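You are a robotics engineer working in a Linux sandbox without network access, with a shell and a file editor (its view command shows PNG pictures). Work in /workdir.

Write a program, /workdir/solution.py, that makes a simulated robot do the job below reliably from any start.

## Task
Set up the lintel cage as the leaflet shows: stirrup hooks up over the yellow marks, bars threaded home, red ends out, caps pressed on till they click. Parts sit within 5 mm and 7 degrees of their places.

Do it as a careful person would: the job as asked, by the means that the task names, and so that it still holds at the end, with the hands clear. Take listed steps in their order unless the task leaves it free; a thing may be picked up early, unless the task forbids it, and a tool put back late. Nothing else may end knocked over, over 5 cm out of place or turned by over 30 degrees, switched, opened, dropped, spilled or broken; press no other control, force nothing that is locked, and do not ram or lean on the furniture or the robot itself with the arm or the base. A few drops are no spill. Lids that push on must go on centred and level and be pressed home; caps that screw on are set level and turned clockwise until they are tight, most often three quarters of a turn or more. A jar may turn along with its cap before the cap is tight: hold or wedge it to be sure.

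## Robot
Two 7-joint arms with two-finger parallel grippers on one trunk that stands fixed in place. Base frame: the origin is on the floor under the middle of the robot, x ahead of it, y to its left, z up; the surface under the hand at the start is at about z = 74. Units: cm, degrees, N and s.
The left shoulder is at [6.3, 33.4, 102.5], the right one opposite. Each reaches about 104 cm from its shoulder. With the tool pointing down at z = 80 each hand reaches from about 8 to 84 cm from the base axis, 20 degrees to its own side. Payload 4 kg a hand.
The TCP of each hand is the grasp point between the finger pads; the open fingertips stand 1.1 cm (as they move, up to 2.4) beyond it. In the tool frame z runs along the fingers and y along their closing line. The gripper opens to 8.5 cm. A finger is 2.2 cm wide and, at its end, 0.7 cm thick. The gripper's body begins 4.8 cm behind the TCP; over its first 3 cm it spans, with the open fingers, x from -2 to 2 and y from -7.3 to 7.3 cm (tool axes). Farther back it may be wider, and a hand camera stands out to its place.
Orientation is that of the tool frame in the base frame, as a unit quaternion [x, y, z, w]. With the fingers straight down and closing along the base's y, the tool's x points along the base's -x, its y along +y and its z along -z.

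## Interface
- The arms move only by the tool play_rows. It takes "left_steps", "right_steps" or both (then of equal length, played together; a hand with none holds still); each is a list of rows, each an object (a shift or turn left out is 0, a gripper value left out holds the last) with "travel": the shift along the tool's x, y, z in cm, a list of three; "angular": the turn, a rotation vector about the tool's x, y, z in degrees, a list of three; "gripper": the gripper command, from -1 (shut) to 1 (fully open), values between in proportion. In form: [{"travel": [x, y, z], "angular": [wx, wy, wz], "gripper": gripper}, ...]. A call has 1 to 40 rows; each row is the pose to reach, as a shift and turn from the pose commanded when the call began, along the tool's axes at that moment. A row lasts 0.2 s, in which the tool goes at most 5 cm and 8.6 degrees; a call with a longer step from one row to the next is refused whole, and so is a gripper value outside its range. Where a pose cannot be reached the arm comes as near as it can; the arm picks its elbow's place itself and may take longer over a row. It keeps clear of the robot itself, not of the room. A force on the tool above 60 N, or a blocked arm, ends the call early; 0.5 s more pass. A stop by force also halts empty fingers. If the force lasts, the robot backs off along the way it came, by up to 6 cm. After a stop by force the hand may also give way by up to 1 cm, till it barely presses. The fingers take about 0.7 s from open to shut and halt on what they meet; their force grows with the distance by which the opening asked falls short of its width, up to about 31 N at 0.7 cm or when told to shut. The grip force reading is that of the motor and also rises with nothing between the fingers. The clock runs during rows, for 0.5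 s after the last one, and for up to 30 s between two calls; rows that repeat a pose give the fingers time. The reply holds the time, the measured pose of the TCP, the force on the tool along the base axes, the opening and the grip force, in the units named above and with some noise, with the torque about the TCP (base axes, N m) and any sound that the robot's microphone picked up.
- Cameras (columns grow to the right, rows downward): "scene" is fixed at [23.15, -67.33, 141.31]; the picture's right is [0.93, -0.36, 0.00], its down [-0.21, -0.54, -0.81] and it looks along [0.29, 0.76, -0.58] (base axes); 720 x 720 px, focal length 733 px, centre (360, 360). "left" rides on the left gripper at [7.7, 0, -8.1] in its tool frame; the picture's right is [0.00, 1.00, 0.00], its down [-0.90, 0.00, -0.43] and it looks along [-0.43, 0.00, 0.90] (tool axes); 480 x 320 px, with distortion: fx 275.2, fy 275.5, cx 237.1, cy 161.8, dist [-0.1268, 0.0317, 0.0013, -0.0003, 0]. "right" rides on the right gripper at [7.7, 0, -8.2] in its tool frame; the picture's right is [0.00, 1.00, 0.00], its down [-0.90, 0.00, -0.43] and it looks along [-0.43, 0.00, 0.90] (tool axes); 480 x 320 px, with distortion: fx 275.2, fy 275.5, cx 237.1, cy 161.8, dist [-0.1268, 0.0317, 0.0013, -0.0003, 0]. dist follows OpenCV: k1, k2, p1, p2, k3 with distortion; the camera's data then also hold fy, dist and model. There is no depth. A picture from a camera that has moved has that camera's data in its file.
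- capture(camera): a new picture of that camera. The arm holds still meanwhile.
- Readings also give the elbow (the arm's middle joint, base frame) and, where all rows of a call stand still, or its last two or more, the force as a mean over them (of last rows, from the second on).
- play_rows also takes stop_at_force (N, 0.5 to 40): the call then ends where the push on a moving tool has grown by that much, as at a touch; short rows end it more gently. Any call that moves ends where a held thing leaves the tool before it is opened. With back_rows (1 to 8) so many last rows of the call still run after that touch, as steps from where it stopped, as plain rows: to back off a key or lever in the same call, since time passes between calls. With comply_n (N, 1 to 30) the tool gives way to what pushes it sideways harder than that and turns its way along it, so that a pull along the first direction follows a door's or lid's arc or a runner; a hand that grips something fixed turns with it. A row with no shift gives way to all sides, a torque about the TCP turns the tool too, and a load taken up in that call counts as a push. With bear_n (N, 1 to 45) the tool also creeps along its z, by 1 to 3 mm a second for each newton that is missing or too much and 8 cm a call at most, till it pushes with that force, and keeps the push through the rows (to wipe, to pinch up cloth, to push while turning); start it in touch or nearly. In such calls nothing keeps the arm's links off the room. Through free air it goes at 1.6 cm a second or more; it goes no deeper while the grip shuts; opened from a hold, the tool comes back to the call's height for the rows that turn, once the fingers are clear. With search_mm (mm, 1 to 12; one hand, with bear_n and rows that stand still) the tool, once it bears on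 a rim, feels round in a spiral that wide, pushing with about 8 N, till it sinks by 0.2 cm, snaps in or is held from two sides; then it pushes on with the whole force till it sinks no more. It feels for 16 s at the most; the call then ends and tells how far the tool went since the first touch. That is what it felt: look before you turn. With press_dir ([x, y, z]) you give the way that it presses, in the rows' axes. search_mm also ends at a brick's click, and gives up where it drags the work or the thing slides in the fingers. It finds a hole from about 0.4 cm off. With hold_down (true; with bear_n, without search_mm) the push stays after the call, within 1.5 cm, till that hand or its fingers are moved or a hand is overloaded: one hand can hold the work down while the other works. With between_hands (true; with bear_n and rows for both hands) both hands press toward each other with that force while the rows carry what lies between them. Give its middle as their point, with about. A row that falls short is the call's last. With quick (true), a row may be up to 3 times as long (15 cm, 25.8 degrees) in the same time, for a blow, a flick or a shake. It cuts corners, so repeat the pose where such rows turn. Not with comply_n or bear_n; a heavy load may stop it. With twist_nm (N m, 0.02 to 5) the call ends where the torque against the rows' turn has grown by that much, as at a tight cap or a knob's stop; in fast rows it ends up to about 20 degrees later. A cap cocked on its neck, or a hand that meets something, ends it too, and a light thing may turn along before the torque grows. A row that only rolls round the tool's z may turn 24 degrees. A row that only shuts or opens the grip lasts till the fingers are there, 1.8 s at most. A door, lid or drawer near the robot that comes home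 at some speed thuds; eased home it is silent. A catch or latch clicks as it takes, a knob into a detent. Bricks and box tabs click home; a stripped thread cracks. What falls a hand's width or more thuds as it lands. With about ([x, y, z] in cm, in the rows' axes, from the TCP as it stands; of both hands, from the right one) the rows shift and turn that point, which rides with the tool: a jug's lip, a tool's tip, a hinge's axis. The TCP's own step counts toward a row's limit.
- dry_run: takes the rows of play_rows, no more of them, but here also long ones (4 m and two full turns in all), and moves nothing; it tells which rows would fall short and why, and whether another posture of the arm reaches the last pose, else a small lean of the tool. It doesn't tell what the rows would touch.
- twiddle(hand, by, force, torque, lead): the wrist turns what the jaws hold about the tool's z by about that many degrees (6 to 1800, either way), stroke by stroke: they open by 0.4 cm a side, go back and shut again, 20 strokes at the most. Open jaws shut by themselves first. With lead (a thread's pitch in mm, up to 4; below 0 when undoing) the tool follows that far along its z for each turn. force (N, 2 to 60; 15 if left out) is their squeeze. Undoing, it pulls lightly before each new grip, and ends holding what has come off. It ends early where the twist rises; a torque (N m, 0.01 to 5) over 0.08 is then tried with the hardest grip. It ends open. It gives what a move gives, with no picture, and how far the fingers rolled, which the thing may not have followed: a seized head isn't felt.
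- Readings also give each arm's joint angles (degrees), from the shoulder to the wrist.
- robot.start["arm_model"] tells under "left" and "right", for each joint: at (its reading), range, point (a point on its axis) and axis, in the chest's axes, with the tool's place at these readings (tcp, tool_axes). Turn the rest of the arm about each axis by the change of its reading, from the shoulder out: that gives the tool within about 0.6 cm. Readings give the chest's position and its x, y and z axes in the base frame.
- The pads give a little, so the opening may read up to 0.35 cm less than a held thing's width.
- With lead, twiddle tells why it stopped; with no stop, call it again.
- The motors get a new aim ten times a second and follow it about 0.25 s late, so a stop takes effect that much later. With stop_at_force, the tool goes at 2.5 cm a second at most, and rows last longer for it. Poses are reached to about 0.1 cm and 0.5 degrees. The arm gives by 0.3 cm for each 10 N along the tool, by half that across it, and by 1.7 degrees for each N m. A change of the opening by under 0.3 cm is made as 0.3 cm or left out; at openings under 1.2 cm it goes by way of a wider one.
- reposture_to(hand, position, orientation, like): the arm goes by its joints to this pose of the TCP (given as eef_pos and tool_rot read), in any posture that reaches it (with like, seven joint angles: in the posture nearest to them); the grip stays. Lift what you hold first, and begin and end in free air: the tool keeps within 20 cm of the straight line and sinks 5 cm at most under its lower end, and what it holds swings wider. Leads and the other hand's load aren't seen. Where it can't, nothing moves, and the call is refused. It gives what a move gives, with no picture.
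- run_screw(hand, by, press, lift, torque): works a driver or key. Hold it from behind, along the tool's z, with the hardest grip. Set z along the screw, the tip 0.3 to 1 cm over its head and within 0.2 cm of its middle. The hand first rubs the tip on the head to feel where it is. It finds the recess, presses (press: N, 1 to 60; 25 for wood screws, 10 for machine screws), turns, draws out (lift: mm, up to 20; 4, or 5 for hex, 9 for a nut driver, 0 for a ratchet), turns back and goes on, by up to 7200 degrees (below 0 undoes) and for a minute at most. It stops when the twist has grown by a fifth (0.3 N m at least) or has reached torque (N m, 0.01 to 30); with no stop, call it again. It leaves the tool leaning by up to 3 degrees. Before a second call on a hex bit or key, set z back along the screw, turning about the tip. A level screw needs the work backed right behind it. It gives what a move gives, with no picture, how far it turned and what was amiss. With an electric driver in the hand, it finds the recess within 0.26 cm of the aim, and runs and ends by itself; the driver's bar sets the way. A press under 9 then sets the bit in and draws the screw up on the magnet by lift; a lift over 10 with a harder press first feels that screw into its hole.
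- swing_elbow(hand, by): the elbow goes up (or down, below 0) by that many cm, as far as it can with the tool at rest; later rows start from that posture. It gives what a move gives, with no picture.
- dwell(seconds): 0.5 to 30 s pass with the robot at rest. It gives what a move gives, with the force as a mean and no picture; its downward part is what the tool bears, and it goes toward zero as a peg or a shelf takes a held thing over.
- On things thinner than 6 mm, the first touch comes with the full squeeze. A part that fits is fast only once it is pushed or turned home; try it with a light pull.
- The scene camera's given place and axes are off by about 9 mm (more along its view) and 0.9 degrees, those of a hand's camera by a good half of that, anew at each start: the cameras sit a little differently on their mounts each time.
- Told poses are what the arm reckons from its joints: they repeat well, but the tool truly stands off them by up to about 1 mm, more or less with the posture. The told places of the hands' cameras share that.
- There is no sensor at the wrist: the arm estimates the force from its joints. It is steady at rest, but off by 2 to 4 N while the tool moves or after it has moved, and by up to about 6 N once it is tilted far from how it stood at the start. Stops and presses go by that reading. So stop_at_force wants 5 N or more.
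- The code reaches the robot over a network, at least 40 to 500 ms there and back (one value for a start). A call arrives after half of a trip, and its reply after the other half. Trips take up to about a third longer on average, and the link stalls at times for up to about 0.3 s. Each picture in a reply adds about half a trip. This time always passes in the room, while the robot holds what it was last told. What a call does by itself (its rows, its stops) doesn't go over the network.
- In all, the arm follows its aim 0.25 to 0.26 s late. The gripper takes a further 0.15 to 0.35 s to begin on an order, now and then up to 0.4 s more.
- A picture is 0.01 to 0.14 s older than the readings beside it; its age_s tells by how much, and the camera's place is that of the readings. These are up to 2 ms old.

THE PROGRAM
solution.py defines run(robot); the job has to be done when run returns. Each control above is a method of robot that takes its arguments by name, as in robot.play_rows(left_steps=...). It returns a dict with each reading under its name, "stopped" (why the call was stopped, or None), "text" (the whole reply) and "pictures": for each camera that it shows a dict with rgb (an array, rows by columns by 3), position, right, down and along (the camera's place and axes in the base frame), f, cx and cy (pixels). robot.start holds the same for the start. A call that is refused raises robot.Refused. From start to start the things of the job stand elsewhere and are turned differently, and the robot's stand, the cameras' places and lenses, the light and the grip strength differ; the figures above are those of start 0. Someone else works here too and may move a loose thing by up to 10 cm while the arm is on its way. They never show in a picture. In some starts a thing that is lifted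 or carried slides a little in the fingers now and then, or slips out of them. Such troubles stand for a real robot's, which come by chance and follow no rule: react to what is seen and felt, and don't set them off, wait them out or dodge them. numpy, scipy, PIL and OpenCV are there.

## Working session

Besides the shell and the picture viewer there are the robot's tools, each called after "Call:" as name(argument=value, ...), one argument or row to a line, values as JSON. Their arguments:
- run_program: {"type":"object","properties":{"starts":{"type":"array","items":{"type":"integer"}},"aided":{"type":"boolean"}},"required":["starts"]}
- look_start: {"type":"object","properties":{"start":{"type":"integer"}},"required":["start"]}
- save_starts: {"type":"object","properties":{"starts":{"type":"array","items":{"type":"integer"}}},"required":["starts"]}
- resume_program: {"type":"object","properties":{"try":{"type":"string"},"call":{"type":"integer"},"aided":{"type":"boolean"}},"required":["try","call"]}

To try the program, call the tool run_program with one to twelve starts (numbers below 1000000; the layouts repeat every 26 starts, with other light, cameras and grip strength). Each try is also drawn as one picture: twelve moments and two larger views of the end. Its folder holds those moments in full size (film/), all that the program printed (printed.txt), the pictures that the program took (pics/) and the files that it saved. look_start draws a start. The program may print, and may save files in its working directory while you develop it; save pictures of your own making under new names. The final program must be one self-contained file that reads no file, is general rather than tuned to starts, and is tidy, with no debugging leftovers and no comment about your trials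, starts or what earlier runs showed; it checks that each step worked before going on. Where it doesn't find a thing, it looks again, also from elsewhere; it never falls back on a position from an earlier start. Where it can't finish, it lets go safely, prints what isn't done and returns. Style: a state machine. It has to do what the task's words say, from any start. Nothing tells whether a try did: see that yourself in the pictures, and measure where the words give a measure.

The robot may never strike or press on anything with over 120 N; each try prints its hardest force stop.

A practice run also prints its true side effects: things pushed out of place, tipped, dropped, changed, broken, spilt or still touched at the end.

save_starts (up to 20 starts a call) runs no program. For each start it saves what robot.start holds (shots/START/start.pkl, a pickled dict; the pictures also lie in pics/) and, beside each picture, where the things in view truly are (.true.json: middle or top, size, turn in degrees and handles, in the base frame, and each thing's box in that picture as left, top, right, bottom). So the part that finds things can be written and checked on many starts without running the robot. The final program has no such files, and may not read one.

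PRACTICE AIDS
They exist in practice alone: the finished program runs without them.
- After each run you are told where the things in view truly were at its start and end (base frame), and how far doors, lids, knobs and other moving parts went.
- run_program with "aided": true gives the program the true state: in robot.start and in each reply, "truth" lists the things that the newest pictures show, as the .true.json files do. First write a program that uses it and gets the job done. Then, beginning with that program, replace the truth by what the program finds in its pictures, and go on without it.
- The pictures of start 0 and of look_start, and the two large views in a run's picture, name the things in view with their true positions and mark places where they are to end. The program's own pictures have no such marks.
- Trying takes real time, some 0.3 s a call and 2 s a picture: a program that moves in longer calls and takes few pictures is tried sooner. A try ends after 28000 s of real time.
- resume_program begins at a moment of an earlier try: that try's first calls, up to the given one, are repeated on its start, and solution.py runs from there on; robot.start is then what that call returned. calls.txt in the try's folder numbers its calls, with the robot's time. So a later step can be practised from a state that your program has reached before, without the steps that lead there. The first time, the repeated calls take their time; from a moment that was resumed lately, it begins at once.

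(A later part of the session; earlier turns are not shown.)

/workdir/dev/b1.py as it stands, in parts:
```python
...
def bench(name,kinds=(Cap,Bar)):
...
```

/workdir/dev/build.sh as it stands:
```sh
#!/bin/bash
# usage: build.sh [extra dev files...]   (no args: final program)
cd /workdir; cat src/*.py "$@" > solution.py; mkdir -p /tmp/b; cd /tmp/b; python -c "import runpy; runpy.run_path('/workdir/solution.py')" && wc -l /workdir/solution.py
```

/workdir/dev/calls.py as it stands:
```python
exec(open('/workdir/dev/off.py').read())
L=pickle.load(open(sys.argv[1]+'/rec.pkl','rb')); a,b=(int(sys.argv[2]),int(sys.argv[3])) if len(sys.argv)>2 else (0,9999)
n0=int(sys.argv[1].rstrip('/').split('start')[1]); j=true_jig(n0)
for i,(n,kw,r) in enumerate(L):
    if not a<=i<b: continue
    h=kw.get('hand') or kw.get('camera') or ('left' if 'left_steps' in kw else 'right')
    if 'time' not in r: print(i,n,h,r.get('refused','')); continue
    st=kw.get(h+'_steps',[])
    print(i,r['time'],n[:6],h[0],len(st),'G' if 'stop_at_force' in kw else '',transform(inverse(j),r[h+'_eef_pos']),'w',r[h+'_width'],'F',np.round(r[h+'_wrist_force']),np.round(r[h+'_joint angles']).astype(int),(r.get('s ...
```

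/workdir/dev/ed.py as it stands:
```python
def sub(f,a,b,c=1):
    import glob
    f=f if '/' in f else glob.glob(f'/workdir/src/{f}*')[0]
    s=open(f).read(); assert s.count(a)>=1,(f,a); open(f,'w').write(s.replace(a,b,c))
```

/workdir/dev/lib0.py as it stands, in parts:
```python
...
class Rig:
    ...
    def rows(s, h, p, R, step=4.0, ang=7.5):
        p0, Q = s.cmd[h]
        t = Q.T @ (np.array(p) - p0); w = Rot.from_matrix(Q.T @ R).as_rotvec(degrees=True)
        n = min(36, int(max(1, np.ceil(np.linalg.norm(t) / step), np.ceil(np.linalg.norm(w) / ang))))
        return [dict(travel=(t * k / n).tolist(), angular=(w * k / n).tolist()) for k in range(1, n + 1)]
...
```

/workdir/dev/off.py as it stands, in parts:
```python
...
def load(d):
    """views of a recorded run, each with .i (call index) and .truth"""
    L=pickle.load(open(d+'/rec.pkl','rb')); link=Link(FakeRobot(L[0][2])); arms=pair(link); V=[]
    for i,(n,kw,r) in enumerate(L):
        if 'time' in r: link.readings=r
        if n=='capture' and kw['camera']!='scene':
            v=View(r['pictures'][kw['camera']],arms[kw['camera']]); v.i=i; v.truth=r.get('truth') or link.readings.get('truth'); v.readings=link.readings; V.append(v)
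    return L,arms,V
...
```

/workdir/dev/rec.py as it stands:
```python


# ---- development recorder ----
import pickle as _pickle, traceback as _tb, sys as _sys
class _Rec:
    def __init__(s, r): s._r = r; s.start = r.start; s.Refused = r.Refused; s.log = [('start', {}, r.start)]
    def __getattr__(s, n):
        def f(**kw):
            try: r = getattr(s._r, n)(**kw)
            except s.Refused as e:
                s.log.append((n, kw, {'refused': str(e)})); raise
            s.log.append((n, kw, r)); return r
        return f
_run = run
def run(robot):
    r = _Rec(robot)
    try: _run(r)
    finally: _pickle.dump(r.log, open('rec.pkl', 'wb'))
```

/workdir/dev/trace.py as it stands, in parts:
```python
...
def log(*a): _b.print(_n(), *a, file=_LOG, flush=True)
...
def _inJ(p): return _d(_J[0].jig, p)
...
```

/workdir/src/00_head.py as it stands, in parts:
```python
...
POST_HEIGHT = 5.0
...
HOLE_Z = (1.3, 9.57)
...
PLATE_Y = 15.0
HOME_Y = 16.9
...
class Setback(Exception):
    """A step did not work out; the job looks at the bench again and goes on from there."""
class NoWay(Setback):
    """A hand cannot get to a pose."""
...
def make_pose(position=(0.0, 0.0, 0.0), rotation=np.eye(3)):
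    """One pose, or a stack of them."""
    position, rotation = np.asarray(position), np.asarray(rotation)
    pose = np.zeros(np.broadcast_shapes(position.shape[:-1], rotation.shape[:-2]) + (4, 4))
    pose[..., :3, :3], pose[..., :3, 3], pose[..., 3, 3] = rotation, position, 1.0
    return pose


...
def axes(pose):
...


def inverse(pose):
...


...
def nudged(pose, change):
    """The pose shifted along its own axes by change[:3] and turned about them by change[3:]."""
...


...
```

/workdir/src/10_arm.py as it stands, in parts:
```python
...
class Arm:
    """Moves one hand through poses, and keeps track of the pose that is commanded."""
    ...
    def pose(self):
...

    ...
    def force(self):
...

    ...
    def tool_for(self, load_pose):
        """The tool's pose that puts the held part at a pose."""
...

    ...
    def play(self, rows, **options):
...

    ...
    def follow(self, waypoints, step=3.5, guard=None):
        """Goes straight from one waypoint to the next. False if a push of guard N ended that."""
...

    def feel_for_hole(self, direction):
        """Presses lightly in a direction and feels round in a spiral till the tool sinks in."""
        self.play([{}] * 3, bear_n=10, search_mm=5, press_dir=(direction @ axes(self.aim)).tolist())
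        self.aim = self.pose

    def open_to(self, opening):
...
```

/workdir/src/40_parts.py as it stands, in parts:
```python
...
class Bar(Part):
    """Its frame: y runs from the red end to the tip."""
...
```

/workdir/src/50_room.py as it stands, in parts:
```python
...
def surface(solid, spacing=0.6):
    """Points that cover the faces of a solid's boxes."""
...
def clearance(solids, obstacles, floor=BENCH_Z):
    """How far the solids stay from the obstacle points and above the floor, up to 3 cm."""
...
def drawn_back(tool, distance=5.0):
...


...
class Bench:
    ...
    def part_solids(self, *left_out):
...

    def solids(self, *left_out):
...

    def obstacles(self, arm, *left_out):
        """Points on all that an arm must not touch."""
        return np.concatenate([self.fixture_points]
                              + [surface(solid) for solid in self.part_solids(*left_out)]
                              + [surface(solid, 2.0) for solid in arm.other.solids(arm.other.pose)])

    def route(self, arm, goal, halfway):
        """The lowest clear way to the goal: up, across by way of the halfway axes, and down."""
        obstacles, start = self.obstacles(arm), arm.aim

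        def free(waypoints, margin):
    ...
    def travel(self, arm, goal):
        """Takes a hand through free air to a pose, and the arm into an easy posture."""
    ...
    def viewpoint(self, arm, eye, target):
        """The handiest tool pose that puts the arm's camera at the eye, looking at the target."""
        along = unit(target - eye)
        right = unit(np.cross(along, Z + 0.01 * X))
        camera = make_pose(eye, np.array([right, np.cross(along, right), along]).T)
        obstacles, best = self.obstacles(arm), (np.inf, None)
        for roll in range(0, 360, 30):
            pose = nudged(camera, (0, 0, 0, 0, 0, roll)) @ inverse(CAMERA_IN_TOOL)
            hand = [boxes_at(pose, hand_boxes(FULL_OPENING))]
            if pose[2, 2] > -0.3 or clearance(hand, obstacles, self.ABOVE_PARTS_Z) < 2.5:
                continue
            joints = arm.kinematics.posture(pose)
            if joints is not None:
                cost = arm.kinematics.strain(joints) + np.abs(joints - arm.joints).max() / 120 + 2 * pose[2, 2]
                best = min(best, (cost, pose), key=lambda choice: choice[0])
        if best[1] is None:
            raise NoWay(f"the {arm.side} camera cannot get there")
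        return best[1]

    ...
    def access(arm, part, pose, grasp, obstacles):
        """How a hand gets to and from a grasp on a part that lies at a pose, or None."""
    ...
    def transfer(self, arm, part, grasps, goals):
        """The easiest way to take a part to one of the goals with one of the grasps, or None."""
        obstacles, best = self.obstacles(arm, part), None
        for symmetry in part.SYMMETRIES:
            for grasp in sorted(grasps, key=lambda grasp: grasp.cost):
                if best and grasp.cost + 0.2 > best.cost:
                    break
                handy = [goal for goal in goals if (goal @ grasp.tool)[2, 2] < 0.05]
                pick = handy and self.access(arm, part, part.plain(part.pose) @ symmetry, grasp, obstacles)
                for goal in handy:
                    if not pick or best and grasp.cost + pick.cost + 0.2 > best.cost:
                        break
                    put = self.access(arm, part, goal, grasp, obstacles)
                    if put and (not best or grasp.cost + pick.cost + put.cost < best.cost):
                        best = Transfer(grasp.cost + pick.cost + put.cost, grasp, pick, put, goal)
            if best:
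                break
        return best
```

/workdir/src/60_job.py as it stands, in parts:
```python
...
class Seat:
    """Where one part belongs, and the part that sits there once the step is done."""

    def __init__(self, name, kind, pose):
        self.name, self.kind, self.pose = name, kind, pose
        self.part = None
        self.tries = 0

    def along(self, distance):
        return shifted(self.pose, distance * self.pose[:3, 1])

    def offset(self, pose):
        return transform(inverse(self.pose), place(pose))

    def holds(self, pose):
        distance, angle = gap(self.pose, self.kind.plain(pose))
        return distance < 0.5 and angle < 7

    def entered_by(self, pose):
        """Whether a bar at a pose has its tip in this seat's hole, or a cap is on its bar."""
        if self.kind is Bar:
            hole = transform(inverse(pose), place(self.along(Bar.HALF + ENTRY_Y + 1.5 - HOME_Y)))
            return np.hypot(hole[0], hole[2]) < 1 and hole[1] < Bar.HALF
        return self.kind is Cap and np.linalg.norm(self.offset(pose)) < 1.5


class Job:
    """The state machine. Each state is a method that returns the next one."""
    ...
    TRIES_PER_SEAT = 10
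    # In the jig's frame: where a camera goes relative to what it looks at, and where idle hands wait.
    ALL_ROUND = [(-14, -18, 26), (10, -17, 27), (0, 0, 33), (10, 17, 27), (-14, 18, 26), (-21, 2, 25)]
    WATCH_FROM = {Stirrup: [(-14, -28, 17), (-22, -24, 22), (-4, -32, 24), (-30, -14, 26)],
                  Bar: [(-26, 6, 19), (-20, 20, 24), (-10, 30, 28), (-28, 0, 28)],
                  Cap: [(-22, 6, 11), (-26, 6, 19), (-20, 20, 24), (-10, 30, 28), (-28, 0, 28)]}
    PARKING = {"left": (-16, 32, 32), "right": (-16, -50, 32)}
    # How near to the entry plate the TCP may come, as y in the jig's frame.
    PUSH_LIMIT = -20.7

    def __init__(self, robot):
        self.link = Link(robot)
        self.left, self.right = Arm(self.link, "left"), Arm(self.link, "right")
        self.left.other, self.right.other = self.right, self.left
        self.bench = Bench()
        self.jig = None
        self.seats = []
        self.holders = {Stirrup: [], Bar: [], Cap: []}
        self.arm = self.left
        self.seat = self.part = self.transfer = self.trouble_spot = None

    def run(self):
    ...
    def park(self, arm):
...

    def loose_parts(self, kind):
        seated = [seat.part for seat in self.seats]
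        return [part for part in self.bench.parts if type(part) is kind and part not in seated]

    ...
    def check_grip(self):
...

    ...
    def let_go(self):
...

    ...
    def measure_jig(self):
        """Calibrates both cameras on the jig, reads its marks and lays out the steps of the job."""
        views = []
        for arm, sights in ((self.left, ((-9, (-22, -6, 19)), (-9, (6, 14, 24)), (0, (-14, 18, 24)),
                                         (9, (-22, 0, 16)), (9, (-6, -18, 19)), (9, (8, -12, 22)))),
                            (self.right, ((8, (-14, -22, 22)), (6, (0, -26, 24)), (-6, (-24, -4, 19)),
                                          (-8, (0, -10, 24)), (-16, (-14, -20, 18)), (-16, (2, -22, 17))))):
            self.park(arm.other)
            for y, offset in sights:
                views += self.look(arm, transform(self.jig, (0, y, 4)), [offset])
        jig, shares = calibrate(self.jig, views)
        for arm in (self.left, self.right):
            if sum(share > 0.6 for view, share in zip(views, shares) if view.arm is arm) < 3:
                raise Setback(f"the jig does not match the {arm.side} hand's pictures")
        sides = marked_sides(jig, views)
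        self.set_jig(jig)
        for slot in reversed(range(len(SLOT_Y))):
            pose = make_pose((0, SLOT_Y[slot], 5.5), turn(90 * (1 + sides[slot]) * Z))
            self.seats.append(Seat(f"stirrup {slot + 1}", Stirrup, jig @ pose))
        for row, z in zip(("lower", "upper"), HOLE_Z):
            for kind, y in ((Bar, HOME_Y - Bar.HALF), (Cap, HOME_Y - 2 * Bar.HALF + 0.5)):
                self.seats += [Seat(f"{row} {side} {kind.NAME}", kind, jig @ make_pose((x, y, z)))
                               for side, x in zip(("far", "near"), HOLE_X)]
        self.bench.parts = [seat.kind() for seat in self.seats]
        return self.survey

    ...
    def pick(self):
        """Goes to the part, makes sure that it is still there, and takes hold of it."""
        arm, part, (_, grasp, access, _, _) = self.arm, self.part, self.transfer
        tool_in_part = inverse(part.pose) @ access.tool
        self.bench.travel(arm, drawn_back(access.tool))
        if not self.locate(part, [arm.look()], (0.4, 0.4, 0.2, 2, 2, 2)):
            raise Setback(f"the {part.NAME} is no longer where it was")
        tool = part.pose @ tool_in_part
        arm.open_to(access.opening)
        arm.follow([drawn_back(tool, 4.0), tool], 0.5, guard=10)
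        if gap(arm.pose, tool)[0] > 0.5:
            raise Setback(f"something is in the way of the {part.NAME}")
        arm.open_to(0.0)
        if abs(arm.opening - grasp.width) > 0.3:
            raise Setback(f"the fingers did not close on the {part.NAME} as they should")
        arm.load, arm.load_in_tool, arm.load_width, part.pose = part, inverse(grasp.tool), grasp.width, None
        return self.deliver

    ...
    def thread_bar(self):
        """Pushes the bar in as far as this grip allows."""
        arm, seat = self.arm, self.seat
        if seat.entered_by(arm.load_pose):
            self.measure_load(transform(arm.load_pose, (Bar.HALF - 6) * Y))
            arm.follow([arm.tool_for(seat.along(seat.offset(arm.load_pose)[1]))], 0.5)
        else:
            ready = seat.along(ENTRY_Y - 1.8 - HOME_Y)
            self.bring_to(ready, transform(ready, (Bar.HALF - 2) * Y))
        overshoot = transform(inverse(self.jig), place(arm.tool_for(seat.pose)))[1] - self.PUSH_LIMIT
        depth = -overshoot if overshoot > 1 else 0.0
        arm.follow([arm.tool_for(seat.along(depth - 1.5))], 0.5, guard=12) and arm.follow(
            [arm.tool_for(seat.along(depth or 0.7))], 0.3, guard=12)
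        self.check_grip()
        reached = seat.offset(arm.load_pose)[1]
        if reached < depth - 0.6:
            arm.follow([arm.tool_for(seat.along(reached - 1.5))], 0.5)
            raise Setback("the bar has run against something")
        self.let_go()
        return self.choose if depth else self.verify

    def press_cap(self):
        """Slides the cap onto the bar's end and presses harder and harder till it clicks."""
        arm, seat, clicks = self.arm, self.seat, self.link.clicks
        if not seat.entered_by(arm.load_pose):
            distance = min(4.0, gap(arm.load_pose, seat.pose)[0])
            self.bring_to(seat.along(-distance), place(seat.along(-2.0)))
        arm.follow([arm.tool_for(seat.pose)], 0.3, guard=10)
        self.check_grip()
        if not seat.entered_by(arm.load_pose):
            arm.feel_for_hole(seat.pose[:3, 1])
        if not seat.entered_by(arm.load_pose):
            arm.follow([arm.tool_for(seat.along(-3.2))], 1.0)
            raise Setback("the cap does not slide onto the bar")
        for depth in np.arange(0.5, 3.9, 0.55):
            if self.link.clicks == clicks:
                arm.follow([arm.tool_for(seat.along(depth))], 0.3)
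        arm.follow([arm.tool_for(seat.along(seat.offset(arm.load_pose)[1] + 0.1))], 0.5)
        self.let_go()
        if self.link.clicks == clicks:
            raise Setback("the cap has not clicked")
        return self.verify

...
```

Call:
resume_program(
  try="017_start2",
  call=246,
  aided=true,
)

```text
start 2: the program crashed; ended at 475 s after 2 calls; force stops 0; side effects: none; picture: runs/019_start2/film.png
truly, at the start (base frame, cm): lintel stirrup middle [49.0, 38.8, 80.3], turned -89.0 degrees; lintel stirrup middle [49.1, 33.9, 80.3], turned -89.0 degrees; lintel stirrup middle [49.2, 28.9, 80.3], turned -89.0 degrees; lintel stirrup middle [49.3, 23.9, 80.3], turned -89.0 degrees; lintel stirrup middle [49.5, 18.9, 80.3], turned -89.0 degrees; red-ended bar middle [46.3, -10.1, 76.1], turned -179.0 degrees; red-ended bar middle [50.1, -10.0, 76.1], turned 1.0 degrees; red-ended bar middle [54.1, -9.9, 76.1], turned 1.0 degrees; red-ended bar middle [58.3, -9.8, 76.1], turned -179.0 degrees; mushroom cap middle [76.0, -2.3, 76.4], turned 177.0 degrees; mushroom cap middle [76.2, -10.1, 76.4], turned 177.0 degrees; mushroom cap middle [76.4, -17.9, 76.4], turned 177.0 degrees; mushroom cap middle [76.6, -25.7, 76.4], turned 177.0 degrees
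truly, at the end (base frame, cm): lintel stirrup middle [66.5, 37.3, 83.0], turned -89.0 degrees; lintel stirrup middle [66.6, 31.9, 83.0], turned 92.0 degrees; lintel stirrup middle [66.8, 26.3, 83.0], turned -89.0 degrees; lintel stirrup middle [66.9, 20.8, 83.0], turned 92.0 degrees; lintel stirrup middle [67.2, 15.5, 83.0], turned -88.0 degrees; red-ended bar middle [46.3, -10.1, 76.1], turned -179.0 degrees; red-ended bar middle [50.1, -10.0, 76.1], turned 1.0 degrees; red-ended bar middle [63.7, 23.6, 78.8], turned 1.0 degrees; red-ended bar middle [70.0, 23.8, 78.8], turned -179.0 degrees; mushroom cap middle [76.0, -2.3, 76.4], turned 177.0 degrees; mushroom cap middle [76.2, -10.1, 76.4], turned 177.0 degrees; mushroom cap middle [63.7, -10.7, 75.6], turned -149.0 degrees; mushroom cap middle [70.4, 4.9, 78.8], turned 14.0 degrees; leaflet middle [96.6, 10.7, 87.3], turned -91.0 degrees
Traceback (most recent call last):
  File "solution.py", line 1805, in run
    try: _run(r)
         ~~~~^^^
  File "solution.py", line 1768, in run
    if 'experiment' in globals(): return experiment(job)
                                         ~~~~~~~~~~^^^^^
  File "solution.py", line 1773, in experiment
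    job.bring_to(seat.along(-4.0), place(seat.along(-2.0)))
    ~~~~~~~~~~~~^^^^^^^^^^^^^^^^^^^^^^^^^^^^^^^^^^^^^^^^^^^
  File "solution.py", line 1454, in bring_to
    self.bench.travel(self.arm, self.arm.tool_for(pose))
    ~~~~~~~~~~~~~~~~~^^^^^^^^^^^^^^^^^^^^^^^^^^^^^^^^^^^
  File "solution.py", line 1248, in travel
    arm.follow(waypoints[:-1])
    ~~~~~~~~~~^^^^^^^^^^^^^^^^
  File "solution.py", line 353, in follow
    raise Setback(stopped.split(";")[0])
<run_path>.Setback: stopped in row 9 (right hand): the held thing left the tool
```

```bash
cd /workdir && cat runs/019_start2/log.txt | cut -c1-1500
```

```text
2   ! stopped in row 9 (right hand): the held thing left the tool; None F [-0.4 -0.9 -1.2]
```

Call:
resume_program(
  try="017_start2",
  call=246,
  aided=true,
)

```text
start 2: the program ran to its end; ended at 495 s after 15 calls; force stops 0; side effects: none; picture: runs/020_start2/film.png
truly, at the start (base frame, cm): lintel stirrup middle [49.0, 38.8, 80.3], turned -89.0 degrees; lintel stirrup middle [49.1, 33.9, 80.3], turned -89.0 degrees; lintel stirrup middle [49.2, 28.9, 80.3], turned -89.0 degrees; lintel stirrup middle [49.3, 23.9, 80.3], turned -89.0 degrees; lintel stirrup middle [49.5, 18.9, 80.3], turned -89.0 degrees; red-ended bar middle [46.3, -10.1, 76.1], turned -179.0 degrees; red-ended bar middle [50.1, -10.0, 76.1], turned 1.0 degrees; red-ended bar middle [54.1, -9.9, 76.1], turned 1.0 degrees; red-ended bar middle [58.3, -9.8, 76.1], turned -179.0 degrees; mushroom cap middle [76.0, -2.3, 76.4], turned 177.0 degrees; mushroom cap middle [76.2, -10.1, 76.4], turned 177.0 degrees; mushroom cap middle [76.4, -17.9, 76.4], turned 177.0 degrees; mushroom cap middle [76.6, -25.7, 76.4], turned 177.0 degrees
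truly, at the end (base frame, cm): lintel stirrup middle [66.5, 37.3, 83.0], turned -89.0 degrees; lintel stirrup middle [66.6, 31.9, 83.0], turned 92.0 degrees; lintel stirrup middle [66.8, 26.3, 83.0], turned -89.0 degrees; lintel stirrup middle [66.9, 20.8, 83.0], turned 92.0 degrees; lintel stirrup middle [67.2, 15.5, 83.0], turned -88.0 degrees; red-ended bar middle [46.3, -10.1, 76.1], turned -179.0 degrees; red-ended bar middle [50.1, -10.0, 76.1], turned 1.0 degrees; red-ended bar middle [63.7, 23.6, 78.8], turned 1.0 degrees; red-ended bar middle [70.0, 23.8, 78.8], turned -179.0 degrees; mushroom cap middle [76.0, -2.3, 76.4], turned 177.0 degrees; mushroom cap middle [76.2, -10.1, 76.4], turned 177.0 degrees; mushroom cap middle [64.2, 4.7, 78.8], turned 2.0 degrees; mushroom cap middle [70.4, 4.9, 78.8], turned 14.0 degrees; leaflet middle [96.6, 10.7, 87.3], turned -91.0 degrees
```

```bash
cd /workdir && cat runs/020_start2/log.txt | cut -c1-1500
```

```text
5   load [0.85] change [ 0.04 -0.2   0.07  0.93  0.01  0.14] err [ 0.01  0.02 -0.12] 91
9 in 485.1 [-0.03 -0.13 -0.06  0.16 -0.07 -0.1 ] F [-0.59  0.22  0.2 ] 1 3.75
10 14 487.4 [ 0.08 -0.13  0.   -0.25 -0.08 -0.36] F [ -1.28 -10.87   0.1 ] 1 3.75
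11   !  snap F [ -3.7 -28.8   0. ]
11 30 489.7 [ 0.07 -0.    0.02 -1.26 -0.   -0.59] F [ -3.71 -27.51   0.8 ] 2 3.75
11 time: 489.7
left_eef_pos: [52.93, 5.59, 88.27]
left_tool_rot: [0.112, 0.936, -0.041, 0.33]
left_wrist_force: [-1.3, -2.2, 0.1]
left_mean force: [-1.21, -2.11, 0.08]
left_torque: [0.22, -0.03, 0.31]
left_width: 8.51
left_gripper_force: 0.2
left_joint angles: [36.3, 28.7, -3.3, 120.7, 108.5, 17.8, 51.1]
left_elbow: [22.61, 21.51, 139.39]
right_eef_pos: [64.33, 3.37, 79.79]
right_tool_rot: [0.691, -0.682, -0.171, -0.169]
right_wrist_force: [-3.7, -28.8, 0.0]
right_mean force: [-5.04, -26.5, 1.18]
right_torque: [-0.15, -0.47, 0.23]
right_width: 3.75
right_gripper_force: 39.3
right_joint angles: [17.6, 59.4, -6.5, 63.5, -26.7, 50.7, -93.7]
right_elbow: [40.59, -22.6, 124.0]
right joints allow a turn about the tool's z of: [90.0, -320.0]
chest position: [-0.01, -0.06, 102.49]
chest axes: [[1.0, 0.0, 0.0001], [0.0, 1.0, 0.0007], [-0.0001, -0.0007, 1.0]]
heard: snap
11 {'stopped': None, 'time': 489.7, 'left_eef_pos': [52.93, 5.59, 88.27], 'left_tool_rot': [0.112, 0.936, -0.041, 0.33], 'left_wrist_force': [-1.3, -2.2, 0.1], 'left_mean force': [-1.21, -2.11, 0.08], 'left_torque': [0.22, -0.03, 0.31], 'left_width': 8.51, 'left_gripper_force': 0.2, 'left_joint angles': [36.3, 28.7, -3.3, 120.7, 108.5, 17.8, 51.1], 'left_elbow': [22.61, 21.51, 139.39], 'right_eef_pos': [64.33, 3.37, 79.79], 'right_tool_rot': [0.691, -0.682, -0.171, -0.169], 'right_wrist_force': [-3.7, -28.8, 0.0], 'right_mean force': [-5.04, -26.5, 1.18], 'right_torque': [-0.15, -0.47, 0.23], 'right_width': 3.75, 'right_gripper_force': 39.3, 'right_joint angles': [17.6, 59.4, -6.5, 63.5, -26.7, 50.7, -93.7], 'right_elbow': [40.59, -22.6, 124.0], "right joints allow a turn about the tool's z of": [90.0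, -320.0], 'chest position': [-0.01, -0.06, 102.49], 'chest axes': [[1.0, 0.0, 0.0001], [0.0, 1.0, 0.0007], [-0.0001, -0.0007, 1.0]], 'heard': 'snap', 'pictures': {}}
12 still 490.6 [ 0.07 -0.01  0.01 -1.41 -0.   -0.59] F [ -3.81 -27.51   0.8 ] 2 3.75
13 still 492.3 [ 0.07 -0.01  0.01 -1.41 -0.   -0.59] F [ -3.81 -27.51   0.8 ] 2 3.75
14 back 0.2 493.2 [ 0.07 -0.01  0.01 -1.41 -0.04 -0.44] F [ -2.16 -25.45   0.2 ] 2 3.75
15 open 495.1 [ 0.12  0.03 -0.01 -1.41 -0.   -0.59] F [-0.65  1.92  0.9 ] 2 4.71
```

```bash
cd /workdir && cat > /tmp/e.py <<'E'
exec(open('/workdir/dev/ed.py').read())
sub('10','''    def feel_for_hole(self, direction):
        """Presses lightly in a direction and feels round in a spiral till the tool sinks in."""
        self.play([{}] * 3, bear_n=10, search_mm=5, press_dir=(direction @ axes(self.aim)).tolist())
        self.aim = self.pose
''','''    def press(self, direction, force, **options):
        """Lets the tool creep in a direction till it pushes with a force."""
        self.play([{}] * 8, bear_n=force, press_dir=(direction @ axes(self.aim)).tolist(), **options)
        self.aim = self.pose
''')
sub('50','''    def obstacles(self, arm, *left_out):
        """Points on all that an arm must not touch."""
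        return np.concatenate([self.fixture_points]
                              + [surface(solid) for solid in self.part_solids(*left_out)]
                              + [surface(solid, 2.0) for solid in arm.other.solids(arm.other.pose)])

    def route(self, arm, goal, halfway):
        """The lowest clear way to the goal: up, across by way of the halfway axes, and down."""
        obstacles, start = self.obstacles(arm), arm.aim
''','''    def obstacles(self, *left_out):
        """Points on all that stands on the bench."""
        return np.concatenate([self.fixture_points, *map(surface, self.part_solids(*left_out))])

    @staticmethod
    def other_hand(arm):
        return np.concatenate([surface(solid, 2.0) for solid in arm.other.solids(arm.other.pose)])

    def route(self, arm, goal, halfway):
        """The lowest clear way to the goal: up, across by way of the halfway axes, and down."""
        if clearance(arm.solids(goal), self.other_hand(arm), floor=0.0) < 1.5:
            raise NoWay(f"the {arm.other.side} hand is in the way")
        obstacles, start = np.r_[self.obstacles(), self.other_hand(arm)], arm.aim
''')
sub('50','obstacles, best = self.obstacles(arm), (np.inf, None)','obstacles, best = np.r_[self.obstacles(), self.other_hand(arm)], (np.inf, None)')
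sub('50','obstacles, best = self.obstacles(arm, part), None','obstacles, best = self.obstacles(part), None')

sub('60','''    def offset(self, pose):''','''    def slanted(self, distance, pitch, yaw):
        """A bar's pose short of the seat by a distance, swung about its bearing in the entry plate."""
        bearing = self.along(Bar.HALF - HOME_Y - PLATE_Y)
        return nudged(bearing, (0, 0, 0, pitch, 0, yaw)) @ inverse(bearing) @ self.along(distance)

    def offset(self, pose):''')
sub('60','''    def loose_parts(self''','''    def go(self, tool):
        """Takes the working hand to a pose; the other hand makes way if it has to."""
        try:
            self.bench.travel(self.arm, tool)
        except NoWay:
            self.park(self.arm.other)
            self.bench.travel(self.arm, tool)

    def loose_parts(self''')
sub('60','''        self.bench.travel(self.arm, self.arm.tool_for(pose))
        for _''','''        self.go(self.arm.tool_for(pose))
        for _''')
sub('60','''            self.bench.travel(self.arm, self.arm.tool_for(pose))
            if dist''','''            self.go(self.arm.tool_for(pose))
            if dist''')
sub('60','self.bench.travel(arm, drawn_back(access.tool))','self.go(drawn_back(access.tool))')
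sub('60','''        arm.follow([arm.tool_for(seat.along(depth - 1.5))], 0.5, guard=12) and arm.follow(
            [arm.tool_for(seat.along(depth or 0.7))], 0.3, guard=12)
        self.check_grip()
        reached = seat.offset(arm.load_pose)[1]
        if reached < depth - 0.6:
            arm.follow([arm.tool_for(seat.along(reached - 1.5))], 0.5)
            raise Setback("the bar has run against something")
        self.let_go()
        return self.choose if depth else self.verify
''','''        sag = self.SAG if depth == 0 and seat.pose[2, 3] > self.jig[2, 3] + POST_HEIGHT else 0.0
        for pitch, yaw in self.SLANTS:
            way = [seat.slanted(depth - 4.5, pitch, yaw), seat.slanted(depth - 3.0, pitch + sag, yaw),
                   seat.slanted(depth or 2.0, pitch + sag, yaw)]
            arm.follow([arm.tool_for(pose) for pose in way], 0.5, guard=12)
            self.check_grip()
            reached = seat.offset(arm.load_pose)[1]
            if reached > depth - 0.9:
                arm.follow([arm.tool_for(seat.along(reached + 0.2))], 0.5)
                self.let_go()
                return self.choose if depth else self.verify
            arm.follow([arm.tool_for(seat.along(reached - 2.0))], 0.5)
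            if not seat.entered_by(arm.load_pose):
                break
        raise Setback("the bar has run against something")
''')
sub('60','''            arm.feel_for_hole(seat.pose[:3, 1])''','''            arm.press(seat.pose[:3, 1], 10, search_mm=5)''')
sub('60','''        for depth in np.arange(0.5, 3.9, 0.55):
            if self.link.clicks == clicks:
                arm.follow([arm.tool_for(seat.along(depth))], 0.3)
        arm.follow([arm.tool_for(seat.along(seat.offset(arm.load_pose)[1] + 0.1))], 0.5)
        self.let_go()''','''        for force in self.CAP_FORCES:
            if self.link.clicks == clicks:
                self.check_grip()
                arm.press(seat.pose[:3, 1], force, comply_n=3)
        arm.press(seat.pose[:3, 1], 3, comply_n=3)
        self.let_go()''')
sub('60','''    PUSH_LIMIT = -20.7
''','''    PUSH_LIMIT = -20.7
    # An upper bar is tilted by SAG against its own weight; one that snags is tried at these slants.
    SAG = 1.4
    SLANTS = [(0, 0), (1.2, 0), (-1.2, 0), (0, 0.8), (0, -0.8), (2.4, 0)]
    CAP_FORCES = (16, 23, 30, 36, 42)
''')
sub('60','self.seat = self.part = self.transfer = self.trouble_spot = None','self.seat = self.part = self.transfer = self.trouble_spot = None\n        self.direct = True')
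E
python /tmp/e.py && dev/build.sh dev/trace.py dev/rec.py
```

```text
1807 /workdir/solution.py
```

```bash
cd /workdir && cat > /tmp/e.py <<'E'
exec(open('/workdir/dev/ed.py').read())
sub('60','''        sag = self.SAG if depth == 0 and seat.pose[2, 3] > self.jig[2, 3] + POST_HEIGHT else 0.0
        for pitch, yaw in self.SLANTS:
            way = [seat.slanted(depth - 4.5, pitch, yaw), seat.slanted(depth - 3.0, pitch + sag, yaw),
                   seat.slanted(depth or 2.0, pitch + sag, yaw)]
            arm.follow([arm.tool_for(pose) for pose in way], 0.5, guard=12)
''','''        for slant in self.SLANTS:
            way = np.arange(depth or 2.0, seat.offset(arm.load_pose)[1], -0.5)[::-1]
            arm.follow([arm.tool_for(seat.slanted(distance, *slant)) for distance in way], 0.6, guard=12)
''')
sub('60','''    # An upper bar is tilted by SAG against its own weight; one that snags is tried at these slants.
    SAG = 1.4
''','''    # The pitches and yaws at which a bar is tried if it snags.
''')
sub('60','''        """A bar's pose short of the seat by a distance, swung about its bearing in the entry plate."""
''','''        """A bar's pose on its way in, swung about its bearing in the entry plate."""
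        pitch += np.interp(distance, (-4.5, -3.0), (0.0, self.sag))
''')
sub('60','''    """Where one part belongs, and the part that sits there once the step is done."""

    def __init__(self, name, kind, pose):
        self.name, self.kind, self.pose = name, kind, pose
''','''    """Where one part belongs, and the part that sits there once the step is done.

    The sag is the angle by which a bar droops before the end plate bears its tip.
    """

    def __init__(self, name, kind, pose, sag=0.0):
        self.name, self.kind, self.pose, self.sag = name, kind, pose, sag
''')
sub('60','''        for row, z in zip(("lower", "upper"), HOLE_Z):''','''        for row, z, sag in zip(("lower", "upper"), HOLE_Z, (0.0, 1.4)):''')
sub('60','''kind, jig @ make_pose((x, y, z)))
''','''kind, jig @ make_pose((x, y, z)), sag)
''')
E
python /tmp/e.py; cat > dev/drop.py <<'E'


# ---- development: lets parts fall, to practise the recovery ----
_DROP = dict(rng=None, left=None, done=set())
_ROWS = {'stirrup': 26, 'bar': 70, 'cap': 22}
_play = Arm.play
def _dropping(s, rows, **o):
    job, D = _J[0], _DROP
    if D['rng'] is None: D['rng'] = np.random.default_rng(int(np.asarray(s.link.robot.start['pictures']['left']['rgb']).sum()) + SEED)
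    if not (s.load and 'travel' in rows[0] and s.load.NAME in DROP_KINDS and job.seat.name not in D['done']): return _play(s, rows, **o)
    if D['left'] is None: D['left'] = int(D['rng'].integers(1, _ROWS[s.load.NAME] if D['rng'].random() < .4 else 20))
    if D['left'] > len(rows):
        D['left'] -= len(rows); return _play(s, rows, **o)
    k = D['left']; rows = [dict(r) for r in rows[:k + 2]]; rows[max(0, k - 2)]['gripper'] = 2 * (s.load_width + 0.8) / 8.5 - 1
    _play(s, rows, **o); r = _play(s, [{'gripper': -1}]); D['done'].add(job.seat.name); D['left'] = None
    log('DROPPED', s.load.NAME, _inJ(s.load_pose))
    return dict(r, stopped='the held thing left the tool (test)')
Arm.play = _dropping
_choose = Job.choose
def choose(s):
    seat = next((seat for seat in s.seats if seat.part is None), None)
    if DROP_KINDS == ('stirrup',) and seat and seat.kind is not Stirrup: return None
    return _choose(s)
Job.choose = choose
E
echo "
DROP_KINDS = ('stirrup',); SEED = 0" > dev/cfg.py; dev/build.sh dev/trace.py dev/drop.py dev/cfg.py dev/rec.py; python dev/calls.py runs/017_start14 132 165 | cut -c1-100
```

```text
1834 /workdir/solution.py
132 capture right 
133 308.2 play_r l 6  [-16.67  -7.37  13.92] w 2.8 F [ 0.  1. -0.] [ 25  27   6  97  -1  57 -17]  
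134 capture left 
135 309.9 play_r l 1  [-16.63  -7.36  13.89] w 2.8 F [ 1.  1. -1.] [ 24  27   6  97  -2  57 -17]  
136 313.0 play_r l 11 G [-16.77  -7.2    8.83] w 2.8 F [0. 1. 1.] [ 25  32   6 101  -1  49 -18]  
137 314.7 play_r l 1  [-16.68  -7.25   8.88] w 0.59 F [-1.  0.  1.] [ 25  32   6 100  -1  50 -18]  
138 316.5 play_r l 4  [-16.75  -7.26  16.4 ] w 0.59 F [ 1.  2. -3.] [ 25  25   6  95   0  62 -18]  
139 319.8 play_r l 8  [  0.71 -10.84  18.34] w 0.59 F [-2.  2. -2.] [ 19  48   7  50  -5  83 -13]  
140 321.1 play_r r 2  [ -9.08 -29.04  24.94] w 8.51 F [-1. -1.  0.] [  15   23   -3   93  -37   44 -
141 capture right 
142 capture left 
143 323.5 play_r l 1  [  0.79 -10.94  18.23] w 0.59 F [ 0.  0. -1.] [ 19  48   7  50  -5  83 -13]  
144 327.0 play_r l 13 G [  0.82 -10.94  11.72] w 0.59 F [-1. -1.  0.] [ 20  50   7  57  -5  73 -13] 
145 328.6 play_r l 1  [  0.81 -10.95  11.83] w 2.8 F [-1.  0.  0.] [ 20  50   7  57  -5  73 -13]  
146 330.0 play_r l 3  [  0.75 -10.94  16.84] w 2.8 F [-0.  1. -1.] [ 19  48   7  52  -5  81 -13]  
147 capture left 
148 capture right 
149 334.0 play_r r 8  [ -9.59 -43.08   3.9 ] w 8.51 F [-0. -2. -1.] [ -5  46  -8  93 -34  47 -64]  
150 capture right 
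151 336.6 play_r r 1  [ -9.6  -43.06   3.97] w 2.55 F [-0. -1. -1.] [ -5  46  -8  93 -34  47 -64]  
152 340.4 play_r r 11 G [ -9.48 -40.58  -0.4 ] w 2.55 F [-2. -2. -0.] [ -3  51  -9  94 -36  41 -63] 
153 342.1 play_r r 1  [ -9.49 -40.71  -0.37] w 0.95 F [-1. -2.  0.] [ -3  51  -9  94 -36  41 -63]  
154 343.6 play_r r 3  [ -9.51 -40.68   4.21] w 0.95 F [-0. -2. -1.] [ -2  46  -8  93 -34  46 -67]  
155 346.2 play_r r 5  [  3.05 -43.64   3.98] w 0.95 F [-2. -2. -1.] [ -2  59  -3  61 -31  64 -74]  
156 348.0 play_r r 1  [  3.13 -43.48   2.39] w 0.95 F [-1. -1. -2.] [ -2  60  -3  61 -31  63 -73]  
157 353.7 play_r l 24  [-11.57 -17.11  16.98] w 2.8 F [ 2.  2. -1.] [ 14  25 -27 106  44  35 107]  
158 355.0 play_r l 2  [-12.45 -17.46  16.97] w 2.8 F [-2.  1. -1.] [ 13  24 -29 109  48  32 116]  
159 356.8 play_r l 1  [-12.47 -17.48  17.02] w 8.51 F [ 0.  2. -2.] [ 13  24 -29 109  48  32 116]  
160 capture left 
161 capture right 
162 358.9 play_r r 1  [  3.07 -43.98   2.16] w 0.95 F [-1. -1. -3.] [ -2  61  -3  62 -31  62 -73]  
163 367.7 play_r r 40 G [  3.05 -24.14   2.16] w 0.95 F [ 0. -2. -1.] [ 16  64  -2  54 -32  58 -90] 
164 369.4 play_r r 4 G [  3.05 -22.15   2.2 ] w 0.95 F [ 2. -3.  1.] [ 18  65  -2  52 -32  58 -92]  
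```

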